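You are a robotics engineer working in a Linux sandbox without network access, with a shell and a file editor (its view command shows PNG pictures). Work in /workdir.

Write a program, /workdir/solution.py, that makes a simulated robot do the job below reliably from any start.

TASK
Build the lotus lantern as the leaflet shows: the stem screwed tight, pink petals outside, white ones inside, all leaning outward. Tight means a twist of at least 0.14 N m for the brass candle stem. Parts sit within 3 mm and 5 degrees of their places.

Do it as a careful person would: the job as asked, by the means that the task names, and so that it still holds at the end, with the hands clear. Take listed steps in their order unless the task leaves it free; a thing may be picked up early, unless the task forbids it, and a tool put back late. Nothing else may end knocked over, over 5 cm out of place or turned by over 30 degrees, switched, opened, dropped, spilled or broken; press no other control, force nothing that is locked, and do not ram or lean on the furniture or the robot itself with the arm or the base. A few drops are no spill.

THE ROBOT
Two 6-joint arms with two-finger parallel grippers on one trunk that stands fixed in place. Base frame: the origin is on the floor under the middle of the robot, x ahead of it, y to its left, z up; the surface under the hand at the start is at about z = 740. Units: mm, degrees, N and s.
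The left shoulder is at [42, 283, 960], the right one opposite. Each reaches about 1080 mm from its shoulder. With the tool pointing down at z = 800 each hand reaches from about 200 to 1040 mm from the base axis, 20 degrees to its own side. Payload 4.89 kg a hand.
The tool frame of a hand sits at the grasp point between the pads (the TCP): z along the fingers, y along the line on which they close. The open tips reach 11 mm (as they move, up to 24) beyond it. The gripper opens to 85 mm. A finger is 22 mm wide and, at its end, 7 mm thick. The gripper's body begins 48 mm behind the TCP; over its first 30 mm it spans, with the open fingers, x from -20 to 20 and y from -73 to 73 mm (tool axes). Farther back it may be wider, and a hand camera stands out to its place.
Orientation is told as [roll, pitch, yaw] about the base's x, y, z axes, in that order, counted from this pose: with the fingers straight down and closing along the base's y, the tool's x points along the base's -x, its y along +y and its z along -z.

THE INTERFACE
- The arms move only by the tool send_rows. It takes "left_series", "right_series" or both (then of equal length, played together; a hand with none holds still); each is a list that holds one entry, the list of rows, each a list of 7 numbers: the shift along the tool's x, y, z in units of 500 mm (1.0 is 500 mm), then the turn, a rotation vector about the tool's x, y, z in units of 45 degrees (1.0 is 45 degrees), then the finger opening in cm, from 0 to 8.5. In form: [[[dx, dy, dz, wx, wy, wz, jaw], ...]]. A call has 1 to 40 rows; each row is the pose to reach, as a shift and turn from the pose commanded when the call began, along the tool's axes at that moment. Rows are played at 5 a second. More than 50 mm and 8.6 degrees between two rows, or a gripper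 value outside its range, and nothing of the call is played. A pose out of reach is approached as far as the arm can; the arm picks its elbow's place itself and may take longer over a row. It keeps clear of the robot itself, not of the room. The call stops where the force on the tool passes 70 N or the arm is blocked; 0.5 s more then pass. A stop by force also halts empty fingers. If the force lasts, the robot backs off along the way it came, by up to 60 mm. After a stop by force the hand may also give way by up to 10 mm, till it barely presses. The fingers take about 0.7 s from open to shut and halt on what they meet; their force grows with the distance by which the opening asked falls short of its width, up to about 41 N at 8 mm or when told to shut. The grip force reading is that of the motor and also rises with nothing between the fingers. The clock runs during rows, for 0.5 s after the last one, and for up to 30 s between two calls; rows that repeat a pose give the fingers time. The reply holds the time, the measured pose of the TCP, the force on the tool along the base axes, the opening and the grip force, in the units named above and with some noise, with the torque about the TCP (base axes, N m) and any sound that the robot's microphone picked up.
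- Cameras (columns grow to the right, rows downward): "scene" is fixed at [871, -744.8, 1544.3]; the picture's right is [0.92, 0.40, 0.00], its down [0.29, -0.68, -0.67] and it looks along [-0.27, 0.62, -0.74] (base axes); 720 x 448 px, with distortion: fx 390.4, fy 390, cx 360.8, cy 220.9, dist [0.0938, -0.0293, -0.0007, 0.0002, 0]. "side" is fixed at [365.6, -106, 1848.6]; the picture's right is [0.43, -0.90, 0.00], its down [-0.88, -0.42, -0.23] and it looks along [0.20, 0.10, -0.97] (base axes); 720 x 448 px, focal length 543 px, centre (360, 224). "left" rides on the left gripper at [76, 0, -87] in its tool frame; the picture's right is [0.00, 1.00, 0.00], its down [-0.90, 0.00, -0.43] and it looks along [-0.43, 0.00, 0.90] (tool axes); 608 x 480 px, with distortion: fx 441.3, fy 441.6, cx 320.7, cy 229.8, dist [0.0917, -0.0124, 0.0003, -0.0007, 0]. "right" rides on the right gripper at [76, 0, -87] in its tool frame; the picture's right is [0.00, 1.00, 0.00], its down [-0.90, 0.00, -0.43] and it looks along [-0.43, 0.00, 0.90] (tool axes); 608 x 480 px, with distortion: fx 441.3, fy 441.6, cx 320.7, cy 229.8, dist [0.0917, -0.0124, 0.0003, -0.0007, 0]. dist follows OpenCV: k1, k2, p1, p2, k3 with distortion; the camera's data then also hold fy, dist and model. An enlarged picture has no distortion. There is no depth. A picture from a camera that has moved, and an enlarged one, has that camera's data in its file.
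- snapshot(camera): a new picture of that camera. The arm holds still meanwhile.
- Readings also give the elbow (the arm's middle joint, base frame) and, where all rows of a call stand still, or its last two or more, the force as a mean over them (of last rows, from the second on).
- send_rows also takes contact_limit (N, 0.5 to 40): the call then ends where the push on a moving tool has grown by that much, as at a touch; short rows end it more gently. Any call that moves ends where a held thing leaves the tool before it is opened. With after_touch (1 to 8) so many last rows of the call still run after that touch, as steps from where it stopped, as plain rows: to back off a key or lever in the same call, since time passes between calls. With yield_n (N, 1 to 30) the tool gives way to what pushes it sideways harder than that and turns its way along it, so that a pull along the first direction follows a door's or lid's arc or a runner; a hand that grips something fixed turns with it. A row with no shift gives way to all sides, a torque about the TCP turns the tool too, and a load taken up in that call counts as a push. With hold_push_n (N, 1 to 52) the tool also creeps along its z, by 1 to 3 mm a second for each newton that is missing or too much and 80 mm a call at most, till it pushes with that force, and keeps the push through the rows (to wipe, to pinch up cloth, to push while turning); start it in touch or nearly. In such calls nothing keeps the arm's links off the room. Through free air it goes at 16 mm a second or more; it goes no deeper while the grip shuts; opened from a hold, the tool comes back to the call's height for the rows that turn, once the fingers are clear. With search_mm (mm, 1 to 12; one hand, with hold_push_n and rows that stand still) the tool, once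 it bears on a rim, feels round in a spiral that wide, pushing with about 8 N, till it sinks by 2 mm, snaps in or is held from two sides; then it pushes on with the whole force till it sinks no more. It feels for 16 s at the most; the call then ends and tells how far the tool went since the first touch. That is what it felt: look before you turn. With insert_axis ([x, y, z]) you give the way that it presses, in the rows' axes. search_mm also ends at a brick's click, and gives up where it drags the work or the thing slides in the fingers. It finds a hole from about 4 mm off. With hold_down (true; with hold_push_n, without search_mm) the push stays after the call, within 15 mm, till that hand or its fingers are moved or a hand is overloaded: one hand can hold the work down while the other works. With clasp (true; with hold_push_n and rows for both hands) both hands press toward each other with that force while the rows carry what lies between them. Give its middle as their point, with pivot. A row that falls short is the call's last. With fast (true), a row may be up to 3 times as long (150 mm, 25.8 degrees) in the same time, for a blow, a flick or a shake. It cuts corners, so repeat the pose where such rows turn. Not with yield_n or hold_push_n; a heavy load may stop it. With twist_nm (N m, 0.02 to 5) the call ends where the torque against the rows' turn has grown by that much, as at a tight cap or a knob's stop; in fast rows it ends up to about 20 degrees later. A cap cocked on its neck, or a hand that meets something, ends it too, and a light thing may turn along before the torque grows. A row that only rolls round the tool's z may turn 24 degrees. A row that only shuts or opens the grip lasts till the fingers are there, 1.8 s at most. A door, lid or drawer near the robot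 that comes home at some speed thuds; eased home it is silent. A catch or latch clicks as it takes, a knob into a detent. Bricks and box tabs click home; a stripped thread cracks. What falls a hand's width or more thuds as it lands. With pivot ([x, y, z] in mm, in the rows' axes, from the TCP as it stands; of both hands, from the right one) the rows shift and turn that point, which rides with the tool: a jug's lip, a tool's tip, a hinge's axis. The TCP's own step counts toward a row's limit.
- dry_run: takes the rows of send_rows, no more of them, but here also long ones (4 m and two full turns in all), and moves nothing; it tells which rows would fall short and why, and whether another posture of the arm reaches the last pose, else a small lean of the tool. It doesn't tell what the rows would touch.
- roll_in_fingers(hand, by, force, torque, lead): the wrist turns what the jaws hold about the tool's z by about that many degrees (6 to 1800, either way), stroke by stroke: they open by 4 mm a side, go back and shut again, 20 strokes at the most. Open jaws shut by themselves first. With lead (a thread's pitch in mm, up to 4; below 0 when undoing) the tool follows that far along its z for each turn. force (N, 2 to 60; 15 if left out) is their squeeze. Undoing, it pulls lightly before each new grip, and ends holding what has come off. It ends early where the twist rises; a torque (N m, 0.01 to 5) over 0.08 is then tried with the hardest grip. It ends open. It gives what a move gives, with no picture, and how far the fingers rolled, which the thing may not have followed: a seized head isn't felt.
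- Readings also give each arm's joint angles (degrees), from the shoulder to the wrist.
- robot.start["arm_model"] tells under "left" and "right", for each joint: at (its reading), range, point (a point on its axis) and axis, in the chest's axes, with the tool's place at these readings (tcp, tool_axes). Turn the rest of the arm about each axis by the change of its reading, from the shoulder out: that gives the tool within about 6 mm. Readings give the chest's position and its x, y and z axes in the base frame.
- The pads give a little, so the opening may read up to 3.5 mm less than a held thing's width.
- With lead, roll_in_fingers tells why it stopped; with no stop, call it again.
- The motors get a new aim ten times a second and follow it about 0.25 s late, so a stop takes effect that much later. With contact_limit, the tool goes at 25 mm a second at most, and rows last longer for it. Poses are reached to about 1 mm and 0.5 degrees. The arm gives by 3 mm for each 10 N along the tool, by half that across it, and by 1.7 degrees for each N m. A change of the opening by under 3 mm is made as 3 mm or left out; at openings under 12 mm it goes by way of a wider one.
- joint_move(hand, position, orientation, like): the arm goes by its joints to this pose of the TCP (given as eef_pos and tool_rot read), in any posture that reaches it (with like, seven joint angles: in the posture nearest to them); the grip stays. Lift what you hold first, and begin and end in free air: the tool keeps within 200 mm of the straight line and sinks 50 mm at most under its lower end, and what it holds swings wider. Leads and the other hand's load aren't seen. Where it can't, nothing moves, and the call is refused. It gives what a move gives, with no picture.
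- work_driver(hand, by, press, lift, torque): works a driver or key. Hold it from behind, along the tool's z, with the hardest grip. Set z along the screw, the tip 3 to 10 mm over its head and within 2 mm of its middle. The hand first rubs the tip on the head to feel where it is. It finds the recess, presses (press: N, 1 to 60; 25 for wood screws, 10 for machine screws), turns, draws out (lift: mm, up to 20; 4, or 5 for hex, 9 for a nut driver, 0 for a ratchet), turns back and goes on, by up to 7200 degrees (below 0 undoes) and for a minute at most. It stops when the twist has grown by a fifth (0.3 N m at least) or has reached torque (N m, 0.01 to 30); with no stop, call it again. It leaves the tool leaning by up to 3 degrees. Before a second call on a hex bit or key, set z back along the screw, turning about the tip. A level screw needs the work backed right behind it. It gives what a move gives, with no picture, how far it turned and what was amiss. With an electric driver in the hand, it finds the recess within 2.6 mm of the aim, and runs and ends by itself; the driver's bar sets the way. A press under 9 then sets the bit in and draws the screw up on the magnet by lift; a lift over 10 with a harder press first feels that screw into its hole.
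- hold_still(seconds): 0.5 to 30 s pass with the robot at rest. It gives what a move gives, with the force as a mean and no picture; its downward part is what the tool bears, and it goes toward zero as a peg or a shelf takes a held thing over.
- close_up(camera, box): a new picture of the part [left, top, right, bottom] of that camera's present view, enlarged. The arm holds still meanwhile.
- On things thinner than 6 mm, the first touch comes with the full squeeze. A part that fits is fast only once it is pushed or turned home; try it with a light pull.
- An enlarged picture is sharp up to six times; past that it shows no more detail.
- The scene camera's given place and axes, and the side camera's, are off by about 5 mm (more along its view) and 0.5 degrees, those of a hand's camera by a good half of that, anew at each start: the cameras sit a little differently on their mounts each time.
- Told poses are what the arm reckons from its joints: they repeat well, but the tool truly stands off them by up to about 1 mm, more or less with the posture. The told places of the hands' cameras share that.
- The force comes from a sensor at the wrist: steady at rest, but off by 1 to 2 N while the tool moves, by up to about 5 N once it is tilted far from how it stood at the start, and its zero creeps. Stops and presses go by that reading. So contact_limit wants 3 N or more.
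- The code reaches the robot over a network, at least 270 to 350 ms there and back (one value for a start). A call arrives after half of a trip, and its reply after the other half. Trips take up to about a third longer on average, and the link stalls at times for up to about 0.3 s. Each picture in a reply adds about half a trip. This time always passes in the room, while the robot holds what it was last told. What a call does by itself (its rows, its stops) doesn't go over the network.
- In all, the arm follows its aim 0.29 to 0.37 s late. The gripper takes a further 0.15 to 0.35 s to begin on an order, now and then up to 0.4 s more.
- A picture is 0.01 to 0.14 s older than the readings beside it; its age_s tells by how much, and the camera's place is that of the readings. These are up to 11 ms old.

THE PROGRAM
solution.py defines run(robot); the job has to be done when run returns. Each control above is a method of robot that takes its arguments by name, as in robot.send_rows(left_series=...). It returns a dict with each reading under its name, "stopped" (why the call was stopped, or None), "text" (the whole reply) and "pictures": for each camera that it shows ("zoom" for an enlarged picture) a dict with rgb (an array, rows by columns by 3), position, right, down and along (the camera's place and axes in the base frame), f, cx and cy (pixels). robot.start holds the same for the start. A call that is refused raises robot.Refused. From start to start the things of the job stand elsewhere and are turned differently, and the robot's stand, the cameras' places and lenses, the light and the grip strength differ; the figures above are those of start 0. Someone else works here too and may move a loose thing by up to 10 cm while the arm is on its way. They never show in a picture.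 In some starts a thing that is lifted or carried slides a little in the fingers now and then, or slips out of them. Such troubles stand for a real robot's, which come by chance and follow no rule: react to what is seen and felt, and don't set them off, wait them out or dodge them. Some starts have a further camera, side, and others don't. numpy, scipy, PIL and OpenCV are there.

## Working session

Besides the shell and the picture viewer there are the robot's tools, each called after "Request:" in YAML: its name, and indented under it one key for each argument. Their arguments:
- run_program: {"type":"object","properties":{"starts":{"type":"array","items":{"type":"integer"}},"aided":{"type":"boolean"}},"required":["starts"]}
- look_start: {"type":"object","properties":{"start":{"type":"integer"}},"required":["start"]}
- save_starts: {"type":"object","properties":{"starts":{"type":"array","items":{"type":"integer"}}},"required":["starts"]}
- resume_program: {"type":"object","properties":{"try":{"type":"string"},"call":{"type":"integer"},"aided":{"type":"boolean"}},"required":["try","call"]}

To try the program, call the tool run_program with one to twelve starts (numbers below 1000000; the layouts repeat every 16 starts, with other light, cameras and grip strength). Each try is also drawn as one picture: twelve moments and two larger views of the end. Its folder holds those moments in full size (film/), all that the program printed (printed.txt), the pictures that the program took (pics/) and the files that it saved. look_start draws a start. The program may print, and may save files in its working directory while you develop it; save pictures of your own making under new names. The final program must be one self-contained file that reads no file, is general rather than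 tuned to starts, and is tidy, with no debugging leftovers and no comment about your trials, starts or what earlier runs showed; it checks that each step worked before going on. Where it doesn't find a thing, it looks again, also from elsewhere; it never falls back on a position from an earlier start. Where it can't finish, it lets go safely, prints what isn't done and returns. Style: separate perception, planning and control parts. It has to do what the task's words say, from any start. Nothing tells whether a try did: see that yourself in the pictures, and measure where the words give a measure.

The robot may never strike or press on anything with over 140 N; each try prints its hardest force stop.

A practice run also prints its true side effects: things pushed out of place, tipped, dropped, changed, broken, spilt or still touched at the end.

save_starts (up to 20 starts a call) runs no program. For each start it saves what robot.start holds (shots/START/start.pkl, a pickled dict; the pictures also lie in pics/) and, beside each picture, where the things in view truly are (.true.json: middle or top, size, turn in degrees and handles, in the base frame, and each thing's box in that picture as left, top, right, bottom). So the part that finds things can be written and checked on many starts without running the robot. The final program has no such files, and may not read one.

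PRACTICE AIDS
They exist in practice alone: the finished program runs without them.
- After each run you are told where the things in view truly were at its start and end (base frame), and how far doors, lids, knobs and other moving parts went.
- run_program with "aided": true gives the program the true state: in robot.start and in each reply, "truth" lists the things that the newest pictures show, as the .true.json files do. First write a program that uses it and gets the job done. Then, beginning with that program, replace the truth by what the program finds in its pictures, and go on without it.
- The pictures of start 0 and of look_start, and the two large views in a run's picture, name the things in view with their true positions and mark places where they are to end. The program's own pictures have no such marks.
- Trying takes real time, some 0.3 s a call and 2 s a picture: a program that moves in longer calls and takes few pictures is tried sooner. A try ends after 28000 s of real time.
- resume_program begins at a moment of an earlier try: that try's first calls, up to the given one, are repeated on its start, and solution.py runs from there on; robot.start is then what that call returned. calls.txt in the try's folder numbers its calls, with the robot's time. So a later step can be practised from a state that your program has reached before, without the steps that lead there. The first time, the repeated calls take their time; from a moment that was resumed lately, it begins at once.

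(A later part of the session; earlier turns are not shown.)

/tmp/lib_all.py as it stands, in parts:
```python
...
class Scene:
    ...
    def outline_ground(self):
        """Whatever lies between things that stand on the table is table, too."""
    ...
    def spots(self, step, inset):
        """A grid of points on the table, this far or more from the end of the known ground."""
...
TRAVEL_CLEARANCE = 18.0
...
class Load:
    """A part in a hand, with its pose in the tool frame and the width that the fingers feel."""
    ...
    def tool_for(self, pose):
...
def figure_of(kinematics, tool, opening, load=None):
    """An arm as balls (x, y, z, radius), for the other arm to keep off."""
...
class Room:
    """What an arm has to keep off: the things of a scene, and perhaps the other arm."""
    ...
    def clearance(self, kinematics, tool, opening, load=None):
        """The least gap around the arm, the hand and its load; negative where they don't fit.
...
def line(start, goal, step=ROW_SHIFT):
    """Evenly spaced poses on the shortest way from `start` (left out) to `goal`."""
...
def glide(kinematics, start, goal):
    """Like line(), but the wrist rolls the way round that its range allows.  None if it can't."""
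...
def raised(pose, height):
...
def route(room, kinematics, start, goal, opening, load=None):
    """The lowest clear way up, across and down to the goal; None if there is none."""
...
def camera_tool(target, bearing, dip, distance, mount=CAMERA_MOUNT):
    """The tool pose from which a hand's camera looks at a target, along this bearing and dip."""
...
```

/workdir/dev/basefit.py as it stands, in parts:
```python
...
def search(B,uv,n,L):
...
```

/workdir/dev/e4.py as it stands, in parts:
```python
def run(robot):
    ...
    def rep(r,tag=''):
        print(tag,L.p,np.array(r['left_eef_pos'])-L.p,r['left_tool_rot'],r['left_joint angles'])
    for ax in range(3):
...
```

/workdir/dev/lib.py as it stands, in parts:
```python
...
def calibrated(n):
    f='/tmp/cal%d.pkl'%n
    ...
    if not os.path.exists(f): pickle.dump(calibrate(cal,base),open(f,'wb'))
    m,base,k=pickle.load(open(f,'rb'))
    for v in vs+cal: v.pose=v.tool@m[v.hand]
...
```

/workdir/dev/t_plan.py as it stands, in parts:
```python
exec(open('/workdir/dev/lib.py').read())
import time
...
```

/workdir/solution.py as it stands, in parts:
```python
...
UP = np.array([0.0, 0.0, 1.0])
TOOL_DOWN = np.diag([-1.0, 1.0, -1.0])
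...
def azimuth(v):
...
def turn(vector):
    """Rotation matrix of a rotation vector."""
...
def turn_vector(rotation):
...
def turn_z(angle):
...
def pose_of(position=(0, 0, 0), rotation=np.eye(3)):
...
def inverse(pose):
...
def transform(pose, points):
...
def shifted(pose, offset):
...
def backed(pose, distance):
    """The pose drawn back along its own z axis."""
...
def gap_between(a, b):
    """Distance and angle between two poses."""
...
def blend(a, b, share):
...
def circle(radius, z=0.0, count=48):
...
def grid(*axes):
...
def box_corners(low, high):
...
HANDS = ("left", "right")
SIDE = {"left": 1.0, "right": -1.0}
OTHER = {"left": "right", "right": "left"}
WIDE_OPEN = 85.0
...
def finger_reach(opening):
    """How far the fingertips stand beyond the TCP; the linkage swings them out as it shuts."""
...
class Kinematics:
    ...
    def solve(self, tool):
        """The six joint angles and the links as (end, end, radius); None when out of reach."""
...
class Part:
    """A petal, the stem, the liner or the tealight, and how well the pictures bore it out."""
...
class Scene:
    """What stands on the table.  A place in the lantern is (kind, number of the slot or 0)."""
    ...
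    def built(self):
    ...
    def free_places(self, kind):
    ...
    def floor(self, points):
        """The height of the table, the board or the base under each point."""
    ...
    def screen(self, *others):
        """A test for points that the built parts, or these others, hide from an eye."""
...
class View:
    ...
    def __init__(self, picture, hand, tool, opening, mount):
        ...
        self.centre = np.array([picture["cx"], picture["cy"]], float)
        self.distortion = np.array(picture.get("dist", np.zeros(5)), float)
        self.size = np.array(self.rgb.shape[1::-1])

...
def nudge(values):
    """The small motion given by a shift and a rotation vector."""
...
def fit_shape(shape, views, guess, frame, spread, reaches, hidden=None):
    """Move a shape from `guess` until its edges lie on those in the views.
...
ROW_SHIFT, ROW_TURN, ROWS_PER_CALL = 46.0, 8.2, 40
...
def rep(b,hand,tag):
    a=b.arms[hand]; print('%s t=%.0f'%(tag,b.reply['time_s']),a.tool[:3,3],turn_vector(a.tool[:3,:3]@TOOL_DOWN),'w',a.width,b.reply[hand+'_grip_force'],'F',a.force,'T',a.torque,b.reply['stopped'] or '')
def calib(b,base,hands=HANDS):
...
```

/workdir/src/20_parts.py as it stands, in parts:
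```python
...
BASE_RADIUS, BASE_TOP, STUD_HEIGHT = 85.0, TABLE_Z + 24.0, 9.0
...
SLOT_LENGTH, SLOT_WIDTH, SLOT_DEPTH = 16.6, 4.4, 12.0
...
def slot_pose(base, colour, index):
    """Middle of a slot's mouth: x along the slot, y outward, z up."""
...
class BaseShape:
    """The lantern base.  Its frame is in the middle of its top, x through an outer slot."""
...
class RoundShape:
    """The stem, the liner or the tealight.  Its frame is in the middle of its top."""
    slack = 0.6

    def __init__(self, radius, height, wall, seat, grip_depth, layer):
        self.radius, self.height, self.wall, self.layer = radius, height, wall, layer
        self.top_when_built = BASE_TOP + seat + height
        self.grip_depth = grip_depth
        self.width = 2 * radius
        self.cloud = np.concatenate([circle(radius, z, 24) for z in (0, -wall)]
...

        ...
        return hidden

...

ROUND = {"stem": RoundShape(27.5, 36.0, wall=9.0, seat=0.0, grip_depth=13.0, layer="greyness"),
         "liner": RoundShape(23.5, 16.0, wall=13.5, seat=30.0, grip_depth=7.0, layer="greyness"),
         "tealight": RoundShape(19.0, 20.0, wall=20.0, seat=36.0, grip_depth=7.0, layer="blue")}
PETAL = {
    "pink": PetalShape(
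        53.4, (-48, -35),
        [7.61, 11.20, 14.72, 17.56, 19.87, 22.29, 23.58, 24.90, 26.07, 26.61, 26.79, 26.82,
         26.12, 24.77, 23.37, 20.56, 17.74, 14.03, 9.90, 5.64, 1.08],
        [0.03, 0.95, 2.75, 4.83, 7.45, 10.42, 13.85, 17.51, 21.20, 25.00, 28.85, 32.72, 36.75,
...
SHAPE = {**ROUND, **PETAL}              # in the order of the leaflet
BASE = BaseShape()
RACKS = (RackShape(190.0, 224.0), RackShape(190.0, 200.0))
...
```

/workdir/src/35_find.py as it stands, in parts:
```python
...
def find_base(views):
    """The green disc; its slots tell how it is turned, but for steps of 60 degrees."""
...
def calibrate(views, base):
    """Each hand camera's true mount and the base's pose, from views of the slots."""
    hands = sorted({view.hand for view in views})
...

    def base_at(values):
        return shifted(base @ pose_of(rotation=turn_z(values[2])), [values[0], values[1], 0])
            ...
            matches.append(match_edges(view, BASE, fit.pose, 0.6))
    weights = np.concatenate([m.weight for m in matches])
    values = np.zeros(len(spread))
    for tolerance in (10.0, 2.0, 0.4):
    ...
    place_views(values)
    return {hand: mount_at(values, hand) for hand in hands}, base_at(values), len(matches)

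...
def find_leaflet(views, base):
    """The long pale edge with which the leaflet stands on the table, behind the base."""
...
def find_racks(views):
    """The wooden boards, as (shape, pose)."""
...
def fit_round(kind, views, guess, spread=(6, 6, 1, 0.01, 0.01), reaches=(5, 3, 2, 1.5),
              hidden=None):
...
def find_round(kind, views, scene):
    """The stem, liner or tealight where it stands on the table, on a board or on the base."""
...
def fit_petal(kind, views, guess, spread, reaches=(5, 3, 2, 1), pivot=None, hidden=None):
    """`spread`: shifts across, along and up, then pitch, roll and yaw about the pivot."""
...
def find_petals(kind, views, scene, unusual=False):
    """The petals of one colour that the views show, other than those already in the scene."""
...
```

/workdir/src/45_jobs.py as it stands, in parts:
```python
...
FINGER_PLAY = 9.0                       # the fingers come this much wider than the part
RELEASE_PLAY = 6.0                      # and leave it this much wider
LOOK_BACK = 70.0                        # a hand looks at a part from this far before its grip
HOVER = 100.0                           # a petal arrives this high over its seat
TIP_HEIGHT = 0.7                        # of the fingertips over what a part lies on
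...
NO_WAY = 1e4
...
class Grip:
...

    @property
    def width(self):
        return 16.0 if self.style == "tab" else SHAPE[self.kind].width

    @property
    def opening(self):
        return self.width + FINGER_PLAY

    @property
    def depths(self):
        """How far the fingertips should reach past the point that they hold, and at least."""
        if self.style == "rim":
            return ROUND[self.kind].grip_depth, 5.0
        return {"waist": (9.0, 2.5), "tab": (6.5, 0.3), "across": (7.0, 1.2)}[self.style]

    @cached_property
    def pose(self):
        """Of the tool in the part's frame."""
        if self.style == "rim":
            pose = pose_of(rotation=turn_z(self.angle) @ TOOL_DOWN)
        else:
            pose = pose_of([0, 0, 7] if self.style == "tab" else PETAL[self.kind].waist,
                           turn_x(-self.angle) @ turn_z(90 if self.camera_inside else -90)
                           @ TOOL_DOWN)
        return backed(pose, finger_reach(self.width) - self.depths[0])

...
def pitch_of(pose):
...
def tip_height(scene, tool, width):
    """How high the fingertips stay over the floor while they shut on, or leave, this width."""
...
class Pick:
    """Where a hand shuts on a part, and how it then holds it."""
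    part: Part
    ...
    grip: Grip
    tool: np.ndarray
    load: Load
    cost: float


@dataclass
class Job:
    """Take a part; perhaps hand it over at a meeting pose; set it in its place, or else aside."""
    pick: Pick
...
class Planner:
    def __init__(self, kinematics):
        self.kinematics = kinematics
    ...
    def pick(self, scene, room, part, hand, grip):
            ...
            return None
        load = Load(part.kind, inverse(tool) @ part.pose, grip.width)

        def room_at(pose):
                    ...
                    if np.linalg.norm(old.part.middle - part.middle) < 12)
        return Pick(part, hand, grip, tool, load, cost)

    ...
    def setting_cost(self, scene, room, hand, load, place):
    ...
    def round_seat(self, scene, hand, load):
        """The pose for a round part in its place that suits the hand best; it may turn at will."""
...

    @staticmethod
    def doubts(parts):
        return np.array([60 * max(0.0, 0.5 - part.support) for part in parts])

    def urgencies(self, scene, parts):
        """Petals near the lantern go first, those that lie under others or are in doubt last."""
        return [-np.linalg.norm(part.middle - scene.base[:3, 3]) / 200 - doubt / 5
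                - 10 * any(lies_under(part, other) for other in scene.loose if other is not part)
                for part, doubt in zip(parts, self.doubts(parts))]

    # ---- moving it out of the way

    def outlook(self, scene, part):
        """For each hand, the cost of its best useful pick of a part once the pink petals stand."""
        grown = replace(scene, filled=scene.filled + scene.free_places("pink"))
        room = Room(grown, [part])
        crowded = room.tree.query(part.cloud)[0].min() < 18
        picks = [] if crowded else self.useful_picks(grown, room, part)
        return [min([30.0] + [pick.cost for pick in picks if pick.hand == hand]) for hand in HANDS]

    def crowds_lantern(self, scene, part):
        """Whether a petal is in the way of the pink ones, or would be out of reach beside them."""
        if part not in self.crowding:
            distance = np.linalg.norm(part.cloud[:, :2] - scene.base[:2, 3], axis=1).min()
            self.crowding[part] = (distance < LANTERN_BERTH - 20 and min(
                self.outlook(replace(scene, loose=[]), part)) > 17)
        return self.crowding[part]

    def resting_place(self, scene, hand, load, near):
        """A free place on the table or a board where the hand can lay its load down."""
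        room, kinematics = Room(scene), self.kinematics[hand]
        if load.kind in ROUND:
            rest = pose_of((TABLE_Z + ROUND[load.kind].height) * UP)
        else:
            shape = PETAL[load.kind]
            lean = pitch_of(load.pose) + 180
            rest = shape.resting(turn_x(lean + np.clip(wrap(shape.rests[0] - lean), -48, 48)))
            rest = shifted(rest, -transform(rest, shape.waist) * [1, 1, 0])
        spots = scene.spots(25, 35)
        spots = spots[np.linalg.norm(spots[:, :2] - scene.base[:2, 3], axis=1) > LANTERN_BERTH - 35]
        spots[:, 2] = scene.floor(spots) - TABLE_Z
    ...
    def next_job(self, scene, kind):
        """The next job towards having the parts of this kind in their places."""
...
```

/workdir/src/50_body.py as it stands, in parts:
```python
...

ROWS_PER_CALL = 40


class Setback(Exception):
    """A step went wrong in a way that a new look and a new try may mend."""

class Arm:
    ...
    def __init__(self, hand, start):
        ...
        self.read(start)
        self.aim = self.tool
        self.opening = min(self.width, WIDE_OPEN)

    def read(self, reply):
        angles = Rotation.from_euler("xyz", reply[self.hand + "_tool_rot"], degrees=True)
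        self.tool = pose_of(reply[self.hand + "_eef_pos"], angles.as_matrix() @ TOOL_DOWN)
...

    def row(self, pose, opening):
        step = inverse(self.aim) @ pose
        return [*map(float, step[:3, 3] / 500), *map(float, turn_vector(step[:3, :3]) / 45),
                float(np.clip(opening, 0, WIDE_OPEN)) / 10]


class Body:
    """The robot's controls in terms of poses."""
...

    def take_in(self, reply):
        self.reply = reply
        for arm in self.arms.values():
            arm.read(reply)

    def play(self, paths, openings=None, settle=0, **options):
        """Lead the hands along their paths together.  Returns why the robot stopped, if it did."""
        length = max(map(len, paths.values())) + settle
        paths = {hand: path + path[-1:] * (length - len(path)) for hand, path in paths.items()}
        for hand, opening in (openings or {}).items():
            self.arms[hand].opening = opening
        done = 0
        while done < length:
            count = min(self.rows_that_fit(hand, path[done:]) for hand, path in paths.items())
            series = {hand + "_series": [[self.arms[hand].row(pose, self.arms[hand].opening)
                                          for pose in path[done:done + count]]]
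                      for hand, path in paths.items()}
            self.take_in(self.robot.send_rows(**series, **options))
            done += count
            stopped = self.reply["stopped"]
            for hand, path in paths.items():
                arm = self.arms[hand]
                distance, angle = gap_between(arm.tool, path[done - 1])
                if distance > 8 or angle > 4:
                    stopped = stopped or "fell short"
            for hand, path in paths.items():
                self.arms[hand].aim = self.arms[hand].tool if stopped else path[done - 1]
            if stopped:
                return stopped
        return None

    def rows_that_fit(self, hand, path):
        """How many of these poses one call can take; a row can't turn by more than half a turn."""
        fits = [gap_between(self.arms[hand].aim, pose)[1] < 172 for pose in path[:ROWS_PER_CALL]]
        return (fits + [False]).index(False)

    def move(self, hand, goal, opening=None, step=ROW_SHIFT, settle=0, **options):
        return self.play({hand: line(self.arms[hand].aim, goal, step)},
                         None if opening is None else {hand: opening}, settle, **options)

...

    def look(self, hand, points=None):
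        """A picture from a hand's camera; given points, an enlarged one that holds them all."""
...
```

```bash
cd /workdir && python3 - <<'P'
f='src/50_body.py'; s=open(f).read()
s=s.replace('''        self.aim = self.tool
        self.opening = min(self.width, WIDE_OPEN)

    def read(''','''        self.aim = self.tool
        self.opening = min(self.width, WIDE_OPEN)
        self.load = None

    def read(''')
s=s.replace('''    def row(self, pose, opening):
        step = inverse(self.aim) @ pose
        return [*map(float, step[:3, 3] / 500), *map(float, turn_vector(step[:3, :3]) / 45),
                float(np.clip(opening, 0, WIDE_OPEN)) / 10]
''','''    @property
    def gap(self):
        """How far apart the fingers stand."""
        return self.load.width if self.load else self.opening

    @property
    def held(self):
        """The pose of the part in the hand."""
        return self.tool @ self.load.pose

    @property
    def figure(self):
        return figure_of(self.kinematics, self.aim, self.gap, self.load)

    def can_follow(self, path):
        """Whether the poses are in reach, and the wrist needn't unwind between two of them."""
        postures = [self.kinematics.solve(pose) for pose in [self.aim] + path]
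        rolls = [posture.roll for posture in postures if posture]
        return all(postures[1:]) and np.abs(np.diff(rolls)).max(initial=0) < 90

    def row(self, pose):
        step = inverse(self.aim) @ pose
        return [*map(float, step[:3, 3] / 500), *map(float, turn_vector(step[:3, :3]) / 45),
                float(np.clip(self.opening, 0, WIDE_OPEN)) / 10]
''')
old=s[s.index("    def take_in(self, reply):"):s.index("    def rows_that_fit")]
s=s.replace(old,'''    def take_in(self, reply):
        self.reply = reply
        for arm in self.arms.values():
            arm.read(reply)

    def play(self, paths, settle=0, **options):
        """Lead the hands along their paths together.

        With options that ask for a stop, it tells whether one came; other stops are setbacks."""
        if not all(self.arms[hand].can_follow(path) for hand, path in paths.items()):
            raise Setback("a pose is out of reach")
        length = max(map(len, paths.values())) + settle
        rest = {self.arms[hand]: path + path[-1:] * (length - len(path))
                for hand, path in paths.items()}
        while any(rest.values()):
            count = min(self.rows_that_fit(arm, path) for arm, path in rest.items())
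            series = {arm.hand + "_series": [[arm.row(pose) for pose in path[:count]]]
                      for arm, path in rest.items()}
            self.take_in(self.robot.send_rows(**series, **options))
            stopped = self.reply["stopped"]
            short = any(np.any(np.array(gap_between(arm.tool, path[count - 1])) > [10, 5])
                        for arm, path in rest.items())
            for arm, path in rest.items():
                arm.aim = arm.tool if stopped or short else path[count - 1]
                del path[:count]
            self.check_loads()
            if stopped and options:
                return True
            if stopped or short:
                raise Setback(stopped or "an arm fell short of its aim")
        return False

    def check_loads(self):
        for arm in self.arms.values():
            if arm.load and abs(arm.width - arm.load.width) > WIDTH_TOLERANCE:
                kind, arm.load = arm.load.kind, None
                raise Setback(f"the {NAMES[kind]} left the {arm.hand} hand")

''')
old=s[s.index("    def rows_that_fit"):s.index("    def look(")]
s=s.replace(old,'''    @staticmethod
    def rows_that_fit(arm, path):
        """How many of these poses one call can take; a row can't turn by more than half a turn."""
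        fits = [gap_between(arm.aim, pose)[1] < 172 for pose in path[:ROWS_PER_CALL]]
        return (fits + [False]).index(False)

    def move(self, hand, goal, step=ROW_SHIFT, settle=0):
        self.play({hand: line(self.arms[hand].aim, goal, step)}, settle)

    def line_up(self, hand, goal, tolerance):
        """Move to the goal, and mend what the readings show to be missing."""
        arm = self.arms[hand]
        self.move(hand, goal, step=15, settle=1)
        for _ in range(3):
            arm.aim = arm.tool
            if np.linalg.norm(np.cross((goal - arm.tool)[:3, 3], UP)) < tolerance:
                break
            self.move(hand, goal, settle=1)

    def feel_way(self, hand, goal, gentle=8.0, force=TOUCH):
        """Move slowly to the goal, the last mm more so.  Tells whether a touch ended it."""
        start = self.arms[hand].aim
        distance = gap_between(start, goal)[0]
        if distance < gentle + 2:
            path = line(start, goal, 1.5)
        else:
            knee = blend(start, goal, 1 - gentle / distance)
            path = line(start, knee, 4.0) + line(knee, goal, 1.5)
        return self.play({hand: path}, contact_limit=force)

    def set_fingers(self, hand, opening):
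        arm = self.arms[hand]
        arm.opening = opening
        self.move(hand, arm.aim)

    def grasp(self, hand, load):
        """Shut on a part, and check by the width that it is between the fingers."""
        arm = self.arms[hand]
        self.set_fingers(hand, load.width - 4 if load.kind in DELICATE else 0)
        if abs(arm.width - load.width) > WIDTH_TOLERANCE:
            raise Setback(f"the fingers shut to {arm.width:.0f} mm on the {NAMES[load.kind]}")
        arm.load = replace(load, width=arm.width)

    def release(self, hand, play=RELEASE_PLAY):
        arm = self.arms[hand]
        arm.load = None
        self.set_fingers(hand, min(arm.width + play, WIDE_OPEN))

    def roll(self, hand, **options):
        """Turn a screwed part stroke by stroke.  Tells whether it stopped by itself."""
        arm = self.arms[hand]
        arm.load = None
        self.take_in(self.robot.roll_in_fingers(hand=hand, force=20, **options))
        arm.aim, arm.opening = arm.tool, arm.width
        return bool(self.reply["stopped"])

    def wait(self, seconds=0.5):
        self.take_in(self.robot.hold_still(seconds=seconds))

''')
s=s.replace('''ROWS_PER_CALL = 40
''','''ROWS_PER_CALL = 40
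TOUCH = 4.0                             # N
WIDTH_TOLERANCE = 2.5
DELICATE = ("liner", "tealight")        # held with about half the force
''')
open(f,'w').write(s)

f='src/20_parts.py'; s=open(f).read()
s=s.replace('''BASE = BaseShape()''','''NAMES = {"stem": "stem", "liner": "liner", "tealight": "tealight",
         "pink": "pink petal", "white": "white petal"}
BASE = BaseShape()''')
open(f,'w').write(s)

f='src/45_jobs.py'; s=open(f).read()
s+='''

class HoleSearch:
    """Where to try next for a hole whose place is known only roughly."""

    def __init__(self, doubt, play):
        self.play = np.array(play)
        self.spots = grid(*[np.linspace(-3, 3, 25) * doubt] * 2)
        self.belief = np.exp(-0.5 * np.sum((self.spots / doubt) ** 2, axis=1)) + 0.01

    def chances(self, offsets):
        """Of going in from each offset, were the hole at each of the spots."""
        return np.exp(-np.sum(((offsets[:, None] - self.spots) / self.play) ** 2, axis=2) ** 2)

    def next_offset(self):
        return np.r_[self.spots[np.argmax(self.chances(self.spots) @ self.belief)], 0.0]

    def rule_out(self, offset):
        self.belief *= 1 - 0.85 * self.chances(offset[None, :2])[0]
'''
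open(f,'w').write(s)
P
cat > src/37_check.py <<'P'
# ======================================================================================
# Perception: the whole scene, and second looks at single things
# ======================================================================================

SURE = 0.55                             # the support of a fit that needs no second thought


def find_parts(views, scene):
    """Fill a scene with the loose parts that the lantern still lacks."""
    for kind in ROUND:
        if scene.free_places(kind):
            scene.loose += filter(None, [find_round(kind, views, scene)])
    for kind in PETAL:
        lacking = len(scene.free_places(kind))
        if lacking:
            found = find_petals(kind, views, scene)
            if len(found) < lacking:
                found += find_petals(kind, views, replace(scene, loose=scene.loose + found), True)
            scene.loose += found[:lacking]
    scene.outline_ground()


def refit_base(views, scene, *others, about=None):
    """The base again, by its free slots, if it is within a few mm of where it was."""
    behind_parts = scene.screen(*others)
    taken = np.array([scene.seat(place)[:3, 3] for place in scene.filled if place[0] in PETAL]
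                     + [np.zeros(3)])

    def hidden(points, eye):
        return behind_parts(points, eye) | (cdist(points[:, :2], taken[:, :2]).min(axis=1) < 11)

    return fit_shape(BASE, views, scene.base, scene.base if about is None else about,
                     [3, 3, 0.2, 0.01, 0.01, 1.0], (2.5, 1.5, 1, 0.6), hidden)


def track_base(views, scene):
    """The base wherever it now is, turned so that the petals that were set keep their slots."""
    fit = refit_base(views, scene)
    if fit.support > 0.45 and fit.evidence > 12:
        return fit.pose
    base = find_base(views)
    if base is None:
        return None

    def agreement(turned):
        moved = replace(scene, base=turned)
        return (sum(fit_seated(views, moved, place).support for place in scene.filled)
                - gap_between(turned, scene.base)[1] / 1000)
    return max((base @ pose_of(rotation=turn_z(60 * k)) for k in range(6)), key=agreement)


def fit_near(views, part, spread, hidden=None, reaches=(4, 3, 2, 1, 0.6)):
    """A part again, close to where it is thought to be.  `spread`: shifts, then turns."""
    frame = pose_of(part.middle, part.pose[:3, :3])
    if part.kind in ROUND:
        spread, reaches = [*spread[:5], 0.01], (*reaches[:3], 1.5)
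    fit = fit_shape(SHAPE[part.kind], views, part.pose, frame, spread, reaches, hidden)
    return Part(part.kind, fit.pose, fit.support)


def fit_widely(views, part, hidden=None):
    """Like fit_near(), but for a petal that may have tipped or slid a good deal."""
    best = fit_near(views, part, (3, 3, 3, 5, 3, 3), hidden)
    if best.support < 0.65:
        frame = pose_of(part.middle, part.pose[:3, :3])
        steps = np.diag([7, 7, 7, 14, 14, 14])
        for step in (*steps, *-steps, 2 * steps[3], -2 * steps[3]):
            guess = Part(part.kind, frame @ nudge(step) @ inverse(frame) @ part.pose)
            fit = fit_near(views, guess, (6, 6, 6, 12, 12, 12), hidden, (7, 5, 3, 2, 1, 0.6))
            if fit.support > best.support + 0.03:
                best = fit
    return best


def refit_loose(view, scene, part):
    """A loose part in a close view; None if it isn't about where it was."""
    if part.kind in ROUND:
        found = fit_round(part.kind, [view], part.pose, (4, 4, 0.2, 0.01, 0.01))
        return found if found.support > SURE else None
    hidden = scene.screen(*(other for other in scene.loose if other is not part))
    found = fit_petal(part.kind, [view], part.pose, (4, 4, 0.8, 2, 3, 4), (4, 3, 2, 1, 0.6),
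                      hidden=hidden)
    if found.support < 0.62:
        found = max(found, fit_widely([view], part, hidden), key=lambda fit: fit.support)
    return found if found.support > 0.45 else None


def fit_seated(views, scene, place):
    """A part in its place in the lantern."""
    others = replace(scene, filled=[other for other in scene.filled if other != place])
    return fit_near(views, Part(place[0], scene.seat(place)), (2, 2, 2, 4, 2, 2),
                    others.screen() if place[0] in PETAL else None)


def is_seated(part, scene, place):
    """Whether a part stands in its place; a petal has to lean outward, too."""
    offset = inverse(scene.seat(place, lean=0)) @ part.pose
    if part.kind in ROUND:
        return np.linalg.norm(offset[:3, 3]) < 3
    return (np.all(np.abs(offset[:3, 3]) < [2.5, 2.5, 3.0]) and -7 < pitch_of(offset) < 1.5
            and abs(offset[0, 2]) < np.sin(np.radians(4)))
P
cat > src/60_build.py <<'P'
# ======================================================================================
# Control: getting about, and looking over the table
# ======================================================================================

PARKING = ([480.0, 450.0, 1050.0], [330.0, 600.0, 1120.0])      # near and far, for the left hand
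SURVEYS = (                             # y of the left and the right camera, z, then (x, dip)
    (230, -330, 1280, ((680, 68), (540, 78), (400, 83))),
    (330, -400, 1200, ((660, 70), (520, 80), (380, 85))),
    (140, -200, 1230, ((640, 62), (480, 72), (360, 88))))
CALIBRATION_LOOKS = ((0, 64.5, 280), (70, 80, 240), (-70, 55, 240))     # bearing, dip, distance


class Scout:
    """Keeps the scene up to date and leads the arms through it."""

    def __init__(self, robot):
        self.body = Body(robot)
        self.arms = self.body.arms
        self.scene = None
        self.surveys = itertools.cycle(SURVEYS)

    def room_for(self, hand):
        return Room(self.scene, figure=self.arms[OTHER[hand]].figure)

    def way_to(self, hand, goal):
        arm = self.arms[hand]
        return route(self.room_for(hand), arm.kinematics, arm.aim, goal, arm.gap, arm.load)

    def travel(self, hand, goal, opening=None):
        """Lead a hand to a pose on a clear way; an idle other hand makes room if it has to."""
        if opening is not None:
            self.arms[hand].opening = opening
        path = self.way_to(hand, goal)
        if path is None and self.arms[OTHER[hand]].load is None:
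            self.park(OTHER[hand], far=True)
            path = self.way_to(hand, goal)
        if path is None:
            raise Setback(f"the {hand} hand has no clear way")
        self.body.play({hand: path}, settle=1)

    @staticmethod
    def parking(hand, far=False):
        return pose_of(np.array(PARKING[far]) * [1, SIDE[hand], 1], TOOL_DOWN)

    def park(self, hand, far=False):
        arm, goal = self.arms[hand], self.parking(hand, far)
        if any(gap_between(arm.aim, self.parking(hand, f))[0] < 10 for f in {far, True}):
            return
        path = self.way_to(hand, goal) if self.scene else None
        if path is None:
            above = raised(arm.aim, goal[2, 3] - 60)
            path = line(arm.aim, above) + (glide(arm.kinematics, above, goal) or line(above, goal))
        self.body.play({hand: path})

    def withdraw(self, hand):
        """Take a hand away from whatever it was at: a part straight up, bare fingers backward."""
        arm = self.arms[hand]
        if arm.load is None and arm.opening < arm.width - 2:
            self.body.release(hand)
        if self.scene is None or self.room_for(hand).clearance(
                arm.kinematics, arm.aim, arm.gap, arm.load) >= TRAVEL_CLEARANCE:
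            return
        goal = shifted(arm.aim, 60 * UP) if arm.load else backed(arm.aim, 60)
        if arm.can_follow([goal]):
            self.body.move(hand, goal, step=12)

    def look_over_table(self):
        """Pictures of the whole table, from other places than the last time."""
        *ys, z, stations = next(self.surveys)
        views = []
        for arm in self.arms.values():
            arm.opening = WIDE_OPEN
        for x, dip in stations:
            self.body.play({hand: line(self.arms[hand].aim, camera_tool([x, y, z], 0, dip, 0))
                            for hand, y in zip(HANDS, ys)}, settle=2)
            views += [self.body.look(hand) for hand in HANDS]
        self.body.play({hand: line(self.arms[hand].aim, self.parking(hand)) for hand in HANDS})
        return views

    def calibrate_cameras(self, base):
        """Learn from close views of the bare base how the cameras sit; returns the base's pose."""
        views = []
        for hand in HANDS:
            for look in CALIBRATION_LOOKS:
                self.body.move(hand, camera_tool(base[:3, 3], *look), settle=2)
                views.append(self.body.look(hand, transform(base, circle(BASE_RADIUS + 3))))
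            self.body.move(hand, self.parking(hand))
        result = calibrate(views, base)
        if result is None:
            raise Setback("the base's slots don't show from close by")
        for hand in HANDS:
            self.arms[hand].mount = result[0][hand]
        return result[1]

    def survey(self):
        """Find everything anew; only which places in the lantern are filled is kept."""
        views = self.look_over_table()
        base = track_base(views, self.scene) if self.scene else find_base(views)
        if base is None:
            raise Setback("the base is not to be seen")
        if self.scene is None:
            base = self.calibrate_cameras(base)
            for view in views:
                view.pose = view.tool @ self.arms[view.hand].mount
        scene = Scene(base, find_leaflet(views, base), find_racks(views))
        if self.scene:
            scene.filled = self.scene.filled
            scene.leaflet = self.scene.leaflet if scene.leaflet is None else scene.leaflet
        find_parts(views, scene)
        self.scene = scene


# ======================================================================================
# Control: building the lantern
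# ======================================================================================

THREAD_PITCH = 1.25
TIGHTENING, TIGHT = 0.25, 0.16          # N m: what is asked of the wrist, and what has to be felt
STEM_ON_THREAD = 4.0                    # the stem stands this high before it is screwed down
MOST_STEPS, MOST_SETBACKS = 70, 16


class Builder(Scout):
    def __init__(self, robot):
        super().__init__(robot)
        self.refused = robot.Refused
        self.planner = Planner({hand: arm.kinematics for hand, arm in self.arms.items()})

    # ---- taking, handing over and laying down

    def take(self, pick):
        """Look at the part from close by and take it.  False if that calls for another plan."""
        hand, scene = pick.hand, self.scene
        self.park(OTHER[hand])
        self.travel(hand, backed(pick.tool, LOOK_BACK), WIDE_OPEN)
        part = self.look_at(hand, pick.part)
        pick = self.planner.pick(scene, Room(scene), part, hand, pick.grip)
        if pick is None:
            return False
        self.arms[hand].opening = pick.grip.opening
        self.body.line_up(hand, backed(pick.tool, 36), tolerance=1.0)
        self.reach_for(pick)
        self.body.grasp(hand, self.planner.load_of(pick, self.arms[hand].tool))
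        scene.loose.remove(part)
        self.lift(hand)
        return True

    def look_at(self, hand, part):
        """Replace a loose part of the scene by what a close view shows of it."""
        view = self.body.look(hand, surroundings(part))
        found = refit_loose(view, self.scene, part)
        if found is None:
            raise Setback(f"the {NAMES[part.kind]} isn't where it was")
        self.scene.loose[self.scene.loose.index(part)] = found
        return found

    def reach_for(self, pick):
        """Bring the open fingers round the part; where they need all the depth, feel the floor."""
        hand, grip = pick.hand, pick.grip
        arm = self.arms[hand]
        swing = finger_reach(grip.width) - finger_reach(grip.opening)
        shallow = tip_height(self.scene, pick.tool, grip.width) < TIP_HEIGHT + 1
        touched = self.body.feel_way(hand, backed(pick.tool, -(swing + 3) * shallow))
        if touched and (inverse(pick.tool) @ arm.tool)[2, 3] < -2.5:
            raise Setback(f"the fingers met something on their way to the {NAMES[grip.kind]}")
        if touched:
            self.body.move(hand, backed(arm.aim, swing + 0.5))
        elif shallow:
            self.body.move(hand, pick.tool)

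    def lift(self, hand):
        """Lift the load clear; a petal that stands in a slot comes out along its tab."""
        arm = self.arms[hand]
        upright = arm.load.kind in PETAL and arm.held[2, 2] > 0.97
        out = shifted(arm.aim, 20 * (arm.held[:3, 2] if upright else UP))
        self.body.play({hand: line(arm.aim, out, 7) + line(out, shifted(out, 35 * UP), 18)})

    def hand_over(self, job):
        giver, taker = job.pick.hand, OTHER[job.pick.hand]
        giving, grip = self.arms[giver], job.second_grip
        self.travel(giver, giving.load.tool_for(job.meeting))
        self.travel(taker, backed(giving.held @ grip.pose, LOOK_BACK), WIDE_OPEN)
        part = self.see_load(giver, by=taker)
        self.arms[taker].opening = grip.opening
        self.body.line_up(taker, backed(part.pose @ grip.pose, 30), tolerance=1.0)
        if self.body.feel_way(taker, part.pose @ grip.pose, gentle=0):
            raise Setback("the hands touched at the handover")
        self.body.grasp(taker, grip.load)
        self.body.release(giver, play=16)
        self.body.move(giver, backed(giving.aim, LOOK_BACK), step=18)
        self.park(giver)

    def see_load(self, hand, by=None, view=None):
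        """Measure in a picture how a hand holds its petal."""
        arm = self.arms[hand]
        part = Part(arm.load.kind, arm.held)
        part = fit_widely([view or self.body.look(by or hand, surroundings(part))], part)
        if part.support < 0.45:
            raise Setback(f"the {NAMES[part.kind]} doesn't sit in the {hand} hand as it should")
        arm.load = replace(arm.load, pose=inverse(arm.tool) @ part.pose)
        return part

    def lay_down(self, hand):
        arm = self.arms[hand]
        pose = self.planner.resting_place(self.scene, hand, arm.load, arm.held[:3, 3])
        if pose is None:
            raise Setback(f"there is no room to lay the {NAMES[arm.load.kind]} down")
        tool = arm.load.tool_for(pose)
        self.travel(hand, shifted(tool, 60 * UP))
        self.body.move(hand, shifted(tool, 30 * UP), step=15)
        self.body.feel_way(hand, shifted(tool, -12 * UP), gentle=22)
        if arm.tool[2, 3] > tool[2, 3] + 15:
            self.scene.loose.append(Part(arm.load.kind, arm.held))
            raise Setback("the place to lay it down isn't free")
        self.scene.loose.append(Part(arm.load.kind, pose))
        self.body.move(hand, shifted(arm.aim, 1.5 * UP))
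        self.body.release(hand, FINGER_PLAY)
        self.body.move(hand, backed(arm.aim, LOOK_BACK), step=18)

    # ---- setting parts in

    def see_base(self, view, part, about):
        fit = refit_base([view], self.scene, part, about=about)
        if fit.support < 0.45:
            raise Setback("the base isn't where it was")
        self.scene.base = fit.pose

    def feel_into(self, hand, mouth, depth, search, tries):
        """Lower the load from the pose `mouth` until it goes in by `depth`, trying round about."""
        arm = self.arms[hand]
        for _ in range(tries):
            pose = mouth @ pose_of(search.next_offset())
            self.body.line_up(hand, arm.load.tool_for(shifted(pose, 3.5 * UP)), tolerance=0.3)
            self.body.feel_way(hand, shifted(arm.aim, -(depth + 9) * UP), gentle=depth + 9)
            reached = (inverse(mouth) @ arm.held)[:3, 3]
            if reached[2] < -depth:
                return True
            search.rule_out(reached)
            self.body.move(hand, shifted(arm.aim, (3.5 - reached[2]) * UP), step=6)
        return False

    def set_petal(self, hand, place):
        arm, scene = self.arms[hand], self.scene
        self.travel(hand, arm.load.tool_for(shifted(scene.seat(place, lean=0), HOVER * UP)))
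        self.see_load(hand)
        if self.planner.setting_cost(scene, self.room_for(hand), hand, arm.load, place) >= NO_WAY:
            raise Setback("the petal can't go in as it is held")
        self.body.move(hand, arm.load.tool_for(shifted(scene.seat(place, lean=0), 70 * UP)), 15)
        for _ in range(2):
            mouth = slot_pose(scene.base, *place)
            if self.body.feel_way(hand, arm.load.tool_for(shifted(mouth, 16 * UP)), gentle=0):
                raise Setback("the petal touched something over its slot")
            view = self.body.look(hand, np.r_[surroundings(Part(place[0], arm.held)),
                                              transform(mouth, circle(25))])
            self.see_base(view, self.see_load(hand, view=view), about=mouth)
            if self.feel_into(hand, slot_pose(scene.base, *place), SLOT_DEPTH - 3.5,
                              HoleSearch(0.6, (0.6, 1.2)), tries=5):
                break
        else:
            raise Setback("the petal doesn't go into its slot")
        self.body.move(hand, shifted(arm.aim, -2 * UP))
        self.body.release(hand)
        scene.filled.append(place)
        self.body.move(hand, backed(arm.aim, LOOK_BACK), step=14, settle=1)
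        self.check_place([self.body.look(hand, surroundings(Part(place[0], scene.seat(place))))],
                         place)

    def check_place(self, views, place):
        """Strike a place off the filled ones unless the views show its part standing in it."""
        part = fit_seated(views, self.scene, place)
        if part.support < 0.4 or not is_seated(part, self.scene, place):
            self.scene.filled.remove(place)
            self.scene.loose.append(part)
            raise Setback(f"the {NAMES[part.kind]} doesn't stand in its place")

    def set_round(self, hand):
        arm, scene = self.arms[hand], self.scene
        kind = arm.load.kind
        seat = self.planner.round_seat(scene, hand, arm.load)
        self.travel(hand, arm.load.tool_for(shifted(seat, 45 * UP)))
        view = self.body.look(hand)
        part = fit_near([view], Part(kind, arm.held), (2, 0.3, 2, 1, 3))
        self.see_base(view, part, about=scene.base)
        if part.support > SURE and gap_between(part.pose, arm.held)[0] > 1.5:
            arm.load = replace(arm.load, pose=inverse(arm.tool) @ part.pose)
        rim, depth = ROUND[kind].entry
        mouth = pose_of(scene.seat((kind, 0))[:3, 3] + rim * UP, seat[:3, :3])
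        if not self.feel_into(hand, mouth, depth, HoleSearch(1.0, (0.9, 0.9)), tries=10):
            raise Setback(f"the {kind} doesn't go in")
        if kind == "stem":
            self.screw_stem(hand)
        else:
            self.body.release(hand, FINGER_PLAY)
        scene.filled.append((kind, 0))
        self.body.move(hand, backed(arm.aim, LOOK_BACK), step=18, settle=1)
        self.check_place([self.body.look(hand, surroundings(Part(kind, scene.seat((kind, 0)))))],
                         (kind, 0))

    def screw_stem(self, hand):
        """Turn the stem down until it is tight; if it won't get tight, take it off again."""
        arm = self.arms[hand]
        load, start = arm.load, arm.aim
        for _ in range(4):
            stopped = self.body.roll(hand, by=1800, torque=TIGHTENING, lead=THREAD_PITCH)
            down = pose_of([*start[:2, 3], arm.tool[2, 3]], start[:3, :3])
            self.body.play({hand: glide(arm.kinematics, arm.aim, down) or [down]})
            if stopped:
                twist = self.feel_twist(hand, load)
                print(f"The stem holds a twist of {twist:.2f} N m.")
                if twist >= TIGHT:
                    return
        self.body.roll(hand, by=-1800, lead=-THREAD_PITCH)
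        self.body.grasp(hand, load)
        raise Setback("the stem doesn't get tight")

    def feel_twist(self, hand, load):
        """The twist that the stem sets against being turned on."""
        arm = self.arms[hand]
        self.body.grasp(hand, load)
        at_rest = arm.torque[2]
        rows = [arm.aim @ pose_of(rotation=turn_z(angle)) for angle in np.arange(1, 31) / 4]
        self.body.play({hand: rows}, twist_nm=TIGHT + 0.04)
        twist = arm.torque[2] - at_rest
        self.body.release(hand, FINGER_PLAY)
        return twist

    # ---- the whole job

    def do(self, job):
        hand = job.pick.hand
        try:
            if not self.take(job.pick):
                return
            if job.second_grip:
                self.hand_over(job)
                hand = OTHER[hand]
        except Setback:
            self.planner.failed_picks.append(job.pick)
            raise
        try:
            if job.place is None:
                self.lay_down(hand)
            elif job.place[0] in PETAL:
                self.set_petal(hand, job.place)
            else:
                self.set_round(hand)
        except Setback:
            self.planner.failed_settings.append((hand, job.place))
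            raise

    def free_hands(self):
        """Leave off safely: draw back, lay down what is held, and park."""
        for hand in sorted(HANDS, key=lambda hand: self.arms[hand].load is not None):
            self.withdraw(hand)
            if self.arms[hand].load:
                self.lay_down(hand)
            self.park(hand)

    def inspect(self):
        """Look at the finished lantern from three sides."""
        hand = min(HANDS, key=lambda hand: gap_between(self.arms[hand].aim, self.scene.base)[0])
        self.park(OTHER[hand])
        middle, views = self.scene.base[:3, 3] + 35 * UP, []
        for bearing in (0, 65, -65):
            self.travel(hand, camera_tool(middle, bearing, 52, 340), WIDE_OPEN)
            views.append(self.body.look(hand, middle + box_corners([-115, -115, -35],
                                                                   [115, 115, 45])))
        self.park(hand)
        for place in [place for place in self.scene.filled if place[0] not in ("stem", "liner")]:
            self.check_place(views, place)

    def lacking(self):
        """The kinds of parts that the lantern still lacks, in the leaflet's order."""
        return [kind for kind in SHAPE if self.scene is None or self.scene.free_places(kind)]

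    def build(self):
        """Tells whether the lantern was built and passed its inspection."""
        setbacks, outdated = 0, True
        for _ in range(MOST_STEPS):
            try:
                if outdated:
                    self.free_hands() if setbacks else None
                    self.survey()
                    outdated = False
                if not self.lacking():
                    self.inspect()
                    return True
                kind = self.lacking()[0]
                job = self.planner.next_job(self.scene, kind)
                if job is None:
                    raise Setback(f"no {NAMES[kind]} is to be had")
                self.do(job)
            except (Setback, self.refused) as trouble:
                print(f"Setback: {trouble}.")
                setbacks, outdated = setbacks + 1, True
                if setbacks > MOST_SETBACKS:
                    break
        return False


def run(robot):
    builder = Builder(robot)
    if builder.build():
        print("The lantern is built.")
        return
    try:
        builder.free_hands()
    except (Setback, robot.Refused) as trouble:
        print(f"The hands could not be cleared: {trouble}.")
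    lacking = [NAMES[kind] for kind in builder.lacking()]
    print("Not done:", ", ".join(lacking) or "the last inspection")
P
python3 - <<'P'
f='/workdir/src/37_check.py'; s=open(f).read()
s=s.replace('''def find_parts(''','''def surroundings(part):
    """Points that a picture of the part should hold."""
    return part.middle + 1.2 * (part.cloud - part.middle)


def find_parts(''',1)
open(f,'w').write(s)
f='/workdir/src/35_find.py'; s=open(f).read()
s=s.replace('''    weights = np.concatenate([m.weight for m in matches])
    values = np.zeros(len(spread))''','''    if any(sum(m.view.hand == hand for m in matches) < 2 for hand in hands):
        return None
    weights = np.concatenate([m.weight for m in matches])
    values = np.zeros(len(spread))''')
s=s.replace("base_at(values), len(matches)","base_at(values)")
s=s.replace('''"""Each hand camera's true mount and the base's pose, from views of the slots."""''','''"""Each hand camera's true mount and the base's pose, or None if too few slots show."""''')
open(f,'w').write(s)
f='/workdir/src/20_parts.py'; s=open(f).read()
old=s[s.index('ROUND = {'):s.index('PETAL = {')]
s=s.replace(old,'''ROUND = {
    "stem": RoundShape(27.5, 36.0, 9.0, "greyness", seat=0.0, entry=(9.0, 3.2), grip_depth=13.0),
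    "liner": RoundShape(23.5, 16.0, 13.5, "greyness", seat=30.0, entry=(6.0, 3.5), grip_depth=7.0),
    "tealight": RoundShape(19.0, 20.0, 20.0, "blue", seat=36.0, entry=(10.0, 7.5), grip_depth=7.0)}
''')
s=s.replace('''    """The stem, the liner or the tealight.  Its frame is in the middle of its top."""
    slack = 0.6

    def __init__(self, radius, height, wall, seat, grip_depth, layer):''','''    """The stem, the liner or the tealight.  Its frame is in the middle of its top.

    `seat`: how high over the base it ends up.  `entry`: how much higher it stands if it
    misses its place, and how far it has to sink from there to be in."""
    slack = 0.6

    def __init__(self, radius, height, wall, layer, seat, entry, grip_depth):''')
s=s.replace("        self.grip_depth = grip_depth\n","        self.entry, self.grip_depth = entry, grip_depth\n")
open(f,'w').write(s)
f='/workdir/src/45_jobs.py'; s=open(f).read()
s=s.replace('''    tool: np.ndarray
    load: Load
    cost: float
''','''    tool: np.ndarray
    cost: float

    def load(self, tool):
        """How the part sits in a hand that shut on it at this pose; shutting centres it."""
        pose = inverse(tool) @ self.part.pose
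        return Load(self.part.kind, shifted(pose, [0, -pose[1, 3], 0]), self.grip.width)
''')
s=s.replace('''"""Where a hand shuts on a part, and how it then holds it."""''','''"""Where a hand is to shut on a part."""''')
s=s.replace("        load = Load(part.kind, inverse(tool) @ part.pose, grip.width)\n","")
s=s.replace("Pick(part, hand, grip, tool, load, cost)","Pick(part, hand, grip, tool, cost)")
open(f,'w').write(s)
f='/workdir/src/60_build.py'; s=open(f).read()
s=s.replace("self.planner.load_of(pick, self.arms[hand].tool)","pick.load(self.arms[hand].tool)")
s=s.replace("STEM_ON_THREAD = 4.0                    # the stem stands this high before it is screwed down\n","")
open(f,'w').write(s)
f='/workdir/dev/lib.py'; s=open(f).read()
s=s.replace("m,base,k=pickle.load(open(f,'rb'))","m,base=pickle.load(open(f,'rb'))[:2]; k=0")
open(f,'w').write(s)
P
sed -i 's/p\.load,/p.load(p.tool),/' dev/t_plan.py
cat > dev/trace.py <<'P'
import pickle, time
np.set_printoptions(precision=1, suppress=True, linewidth=200)
_B = []
def _t():
    return '%4.0f' % _B[0].body.reply['time_s']
def _rpy(p): return Rotation.from_matrix(p[:3, :3]).as_euler('xyz', degrees=True)
def _d(a, b):
    d = inverse(a) @ b
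    return '%s %s' % (d[:3, 3], _rpy(d))
_KEEP = ('rgb', 'hand', 'tool', 'opening', 'pose', 'focal', 'centre', 'distortion', 'size')
_n = [0]
def _scene(sc):
    return None if sc is None else dict(base=sc.base, leaflet=sc.leaflet, racks=[(RACKS.index(s), p) for s, p in sc.racks], loose=[(p.kind, p.pose, p.support) for p in sc.loose], filled=list(sc.filled), ground=sc.ground)
def _wrap(cls, name, before=None, after=None):
    old = getattr(cls, name)
    def new(self, *a, **k):
        c = before(self, *a, **k) if before else None
        r = old(self, *a, **k)
        if after: after(self, r, c, *a, **k)
        return r
    setattr(cls, name, new)
def _wrapf(name, after):
    old = globals()[name]
    def new(*a, **k):
        r = old(*a, **k); after(r, *a, **k); return r
    globals()[name] = new
def _look(self, v, c, hand, points=None):
    _n[0] += 1; v.n = _n[0]
    d = {k: v.__dict__[k] for k in _KEEP}
    arms = {h: (a.tool, a.width, a.mount, a.load and (a.load.kind, a.load.pose, a.load.width)) for h, a in self.arms.items()}
    pickle.dump((d, dict(scene=_scene(_B[0].scene), arms=arms, t=self.reply['time_s'])), open('v%03d.pkl' % _n[0], 'wb'))
_wrap(Body, 'look', after=_look)
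_wrap(Builder, '__init__', after=lambda self, r, c, robot: _B.append(self))
def _job(self, job):
    p = job.pick; g = p.grip
    print(_t(), 'JOB', p.part.kind, p.part.middle.round(), '%.2f' % p.part.support, p.hand, g.style, g.angle, 'in' if g.camera_inside else 'out', 'c%.0f' % p.cost, '->', job.place,
          job.second_grip and (job.second_grip.angle, job.second_grip.camera_inside, job.meeting[:3, 3].round()), 'cpu %.0f' % time.process_time())
_wrap(Builder, 'do', before=_job)
_wrap(Scout, 'survey', after=lambda self, r, c: print(_t(), 'SURVEY v%d' % _n[0], 'base', self.scene.base[:2, 3], '%.1f' % azimuth(self.scene.base[:3, 0]), 'leaflet', self.scene.leaflet is not None, 'racks', len(self.scene.racks), ' '.join('%s%.2f' % (p.kind[0], p.support) for p in self.scene.loose)))
_wrapf('refit_loose', lambda r, v, sc, p: print(_t(), '  loose v%d' % v.n, r and ('%.2f' % r.support, _d(pose_of(p.middle, p.pose[:3, :3]), pose_of(r.middle, r.pose[:3, :3])))))
_wrap(Builder, 'see_load', before=lambda self, hand, **k: Part(self.arms[hand].load.kind, self.arms[hand].held),
      after=lambda self, r, p, hand, **k: print(_t(), '  held v%d %.2f' % (_n[0], r.support), _d(pose_of(p.middle, p.pose[:3, :3]), pose_of(r.middle, r.pose[:3, :3]))))
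_wrapf('refit_base', lambda r, vs, *a, **k: print(_t(), '  base v%d %.2f %.0f' % (_n[0], r.support, r.evidence), r.values[[0, 1, 5]]))
_wrapf('fit_near', lambda r, vs, p, *a, **k: print(_t(), '  round v%d %.2f' % (_n[0], r.support), _d(p.pose, r.pose)) if p.kind in ROUND else None)
_wrapf('fit_seated', lambda r, vs, sc, place: print(_t(), '  seated v%d' % _n[0], place, '%.2f' % r.support, _d(sc.seat(place, 0), r.pose)))
_wrap(Body, 'grasp', after=lambda self, r, c, hand, load: print(_t(), '  grasp', hand, self.arms[hand].width, self.reply[hand + '_grip_force']))
_wrap(Body, 'roll', after=lambda self, r, c, hand, **k: print(_t(), '  roll', self.reply.get('fingers rolled'), self.reply['stopped'], self.arms[hand].tool[:3, 3], self.reply[hand + '_joint angles'][6]))
_wrap(Builder, 'reach_for', after=lambda self, r, c, pick: print(_t(), '  reach', (inverse(pick.tool) @ self.arms[pick.hand].tool)[:3, 3], 'tips %.1f' % tip_height(self.scene, self.arms[pick.hand].tool, pick.grip.width)))
_M = [None]
def _into(self, hand, mouth, *a, **k): _M[0] = mouth
_wrap(Builder, 'feel_into', before=_into, after=lambda *a, **k: _M.__setitem__(0, None))
def _fw0(self, hand, *a, **k):
    arm = self.arms[hand]
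    return (inverse(_M[0]) @ arm.held)[:3, 3] if _M[0] is not None and arm.load else arm.tool
def _fw(self, r, c, hand, goal, **k):
    arm = self.arms[hand]
    if c.shape == (3,): print(_t(), '  press', c, '->', (inverse(_M[0]) @ arm.held)[:3, 3], r, arm.force)
    elif r: print(_t(), '  touch', (inverse(goal) @ arm.tool)[:3, 3], arm.force)
_wrap(Body, 'feel_way', before=_fw0, after=_fw)
def _in(self, r, c, reply):
    s = reply.get('stopped'); extra = [l for l in reply['text'].split('\n') if 'sound' in l.lower() or 'heard' in l.lower()]
    if (s and 'as much as was asked' not in s) or extra: print(_t(), '  !!', s, extra)
_wrap(Body, 'take_in', after=_in)
_wrap(Builder, 'lay_down', after=lambda self, r, c, hand: print(_t(), '  laid', self.scene.loose[-1].middle))
P
dev/build.sh dev/trace.py && python3 -m pyflakes solution.py 2>/dev/null | head
```

```text
2516 solution.py
```

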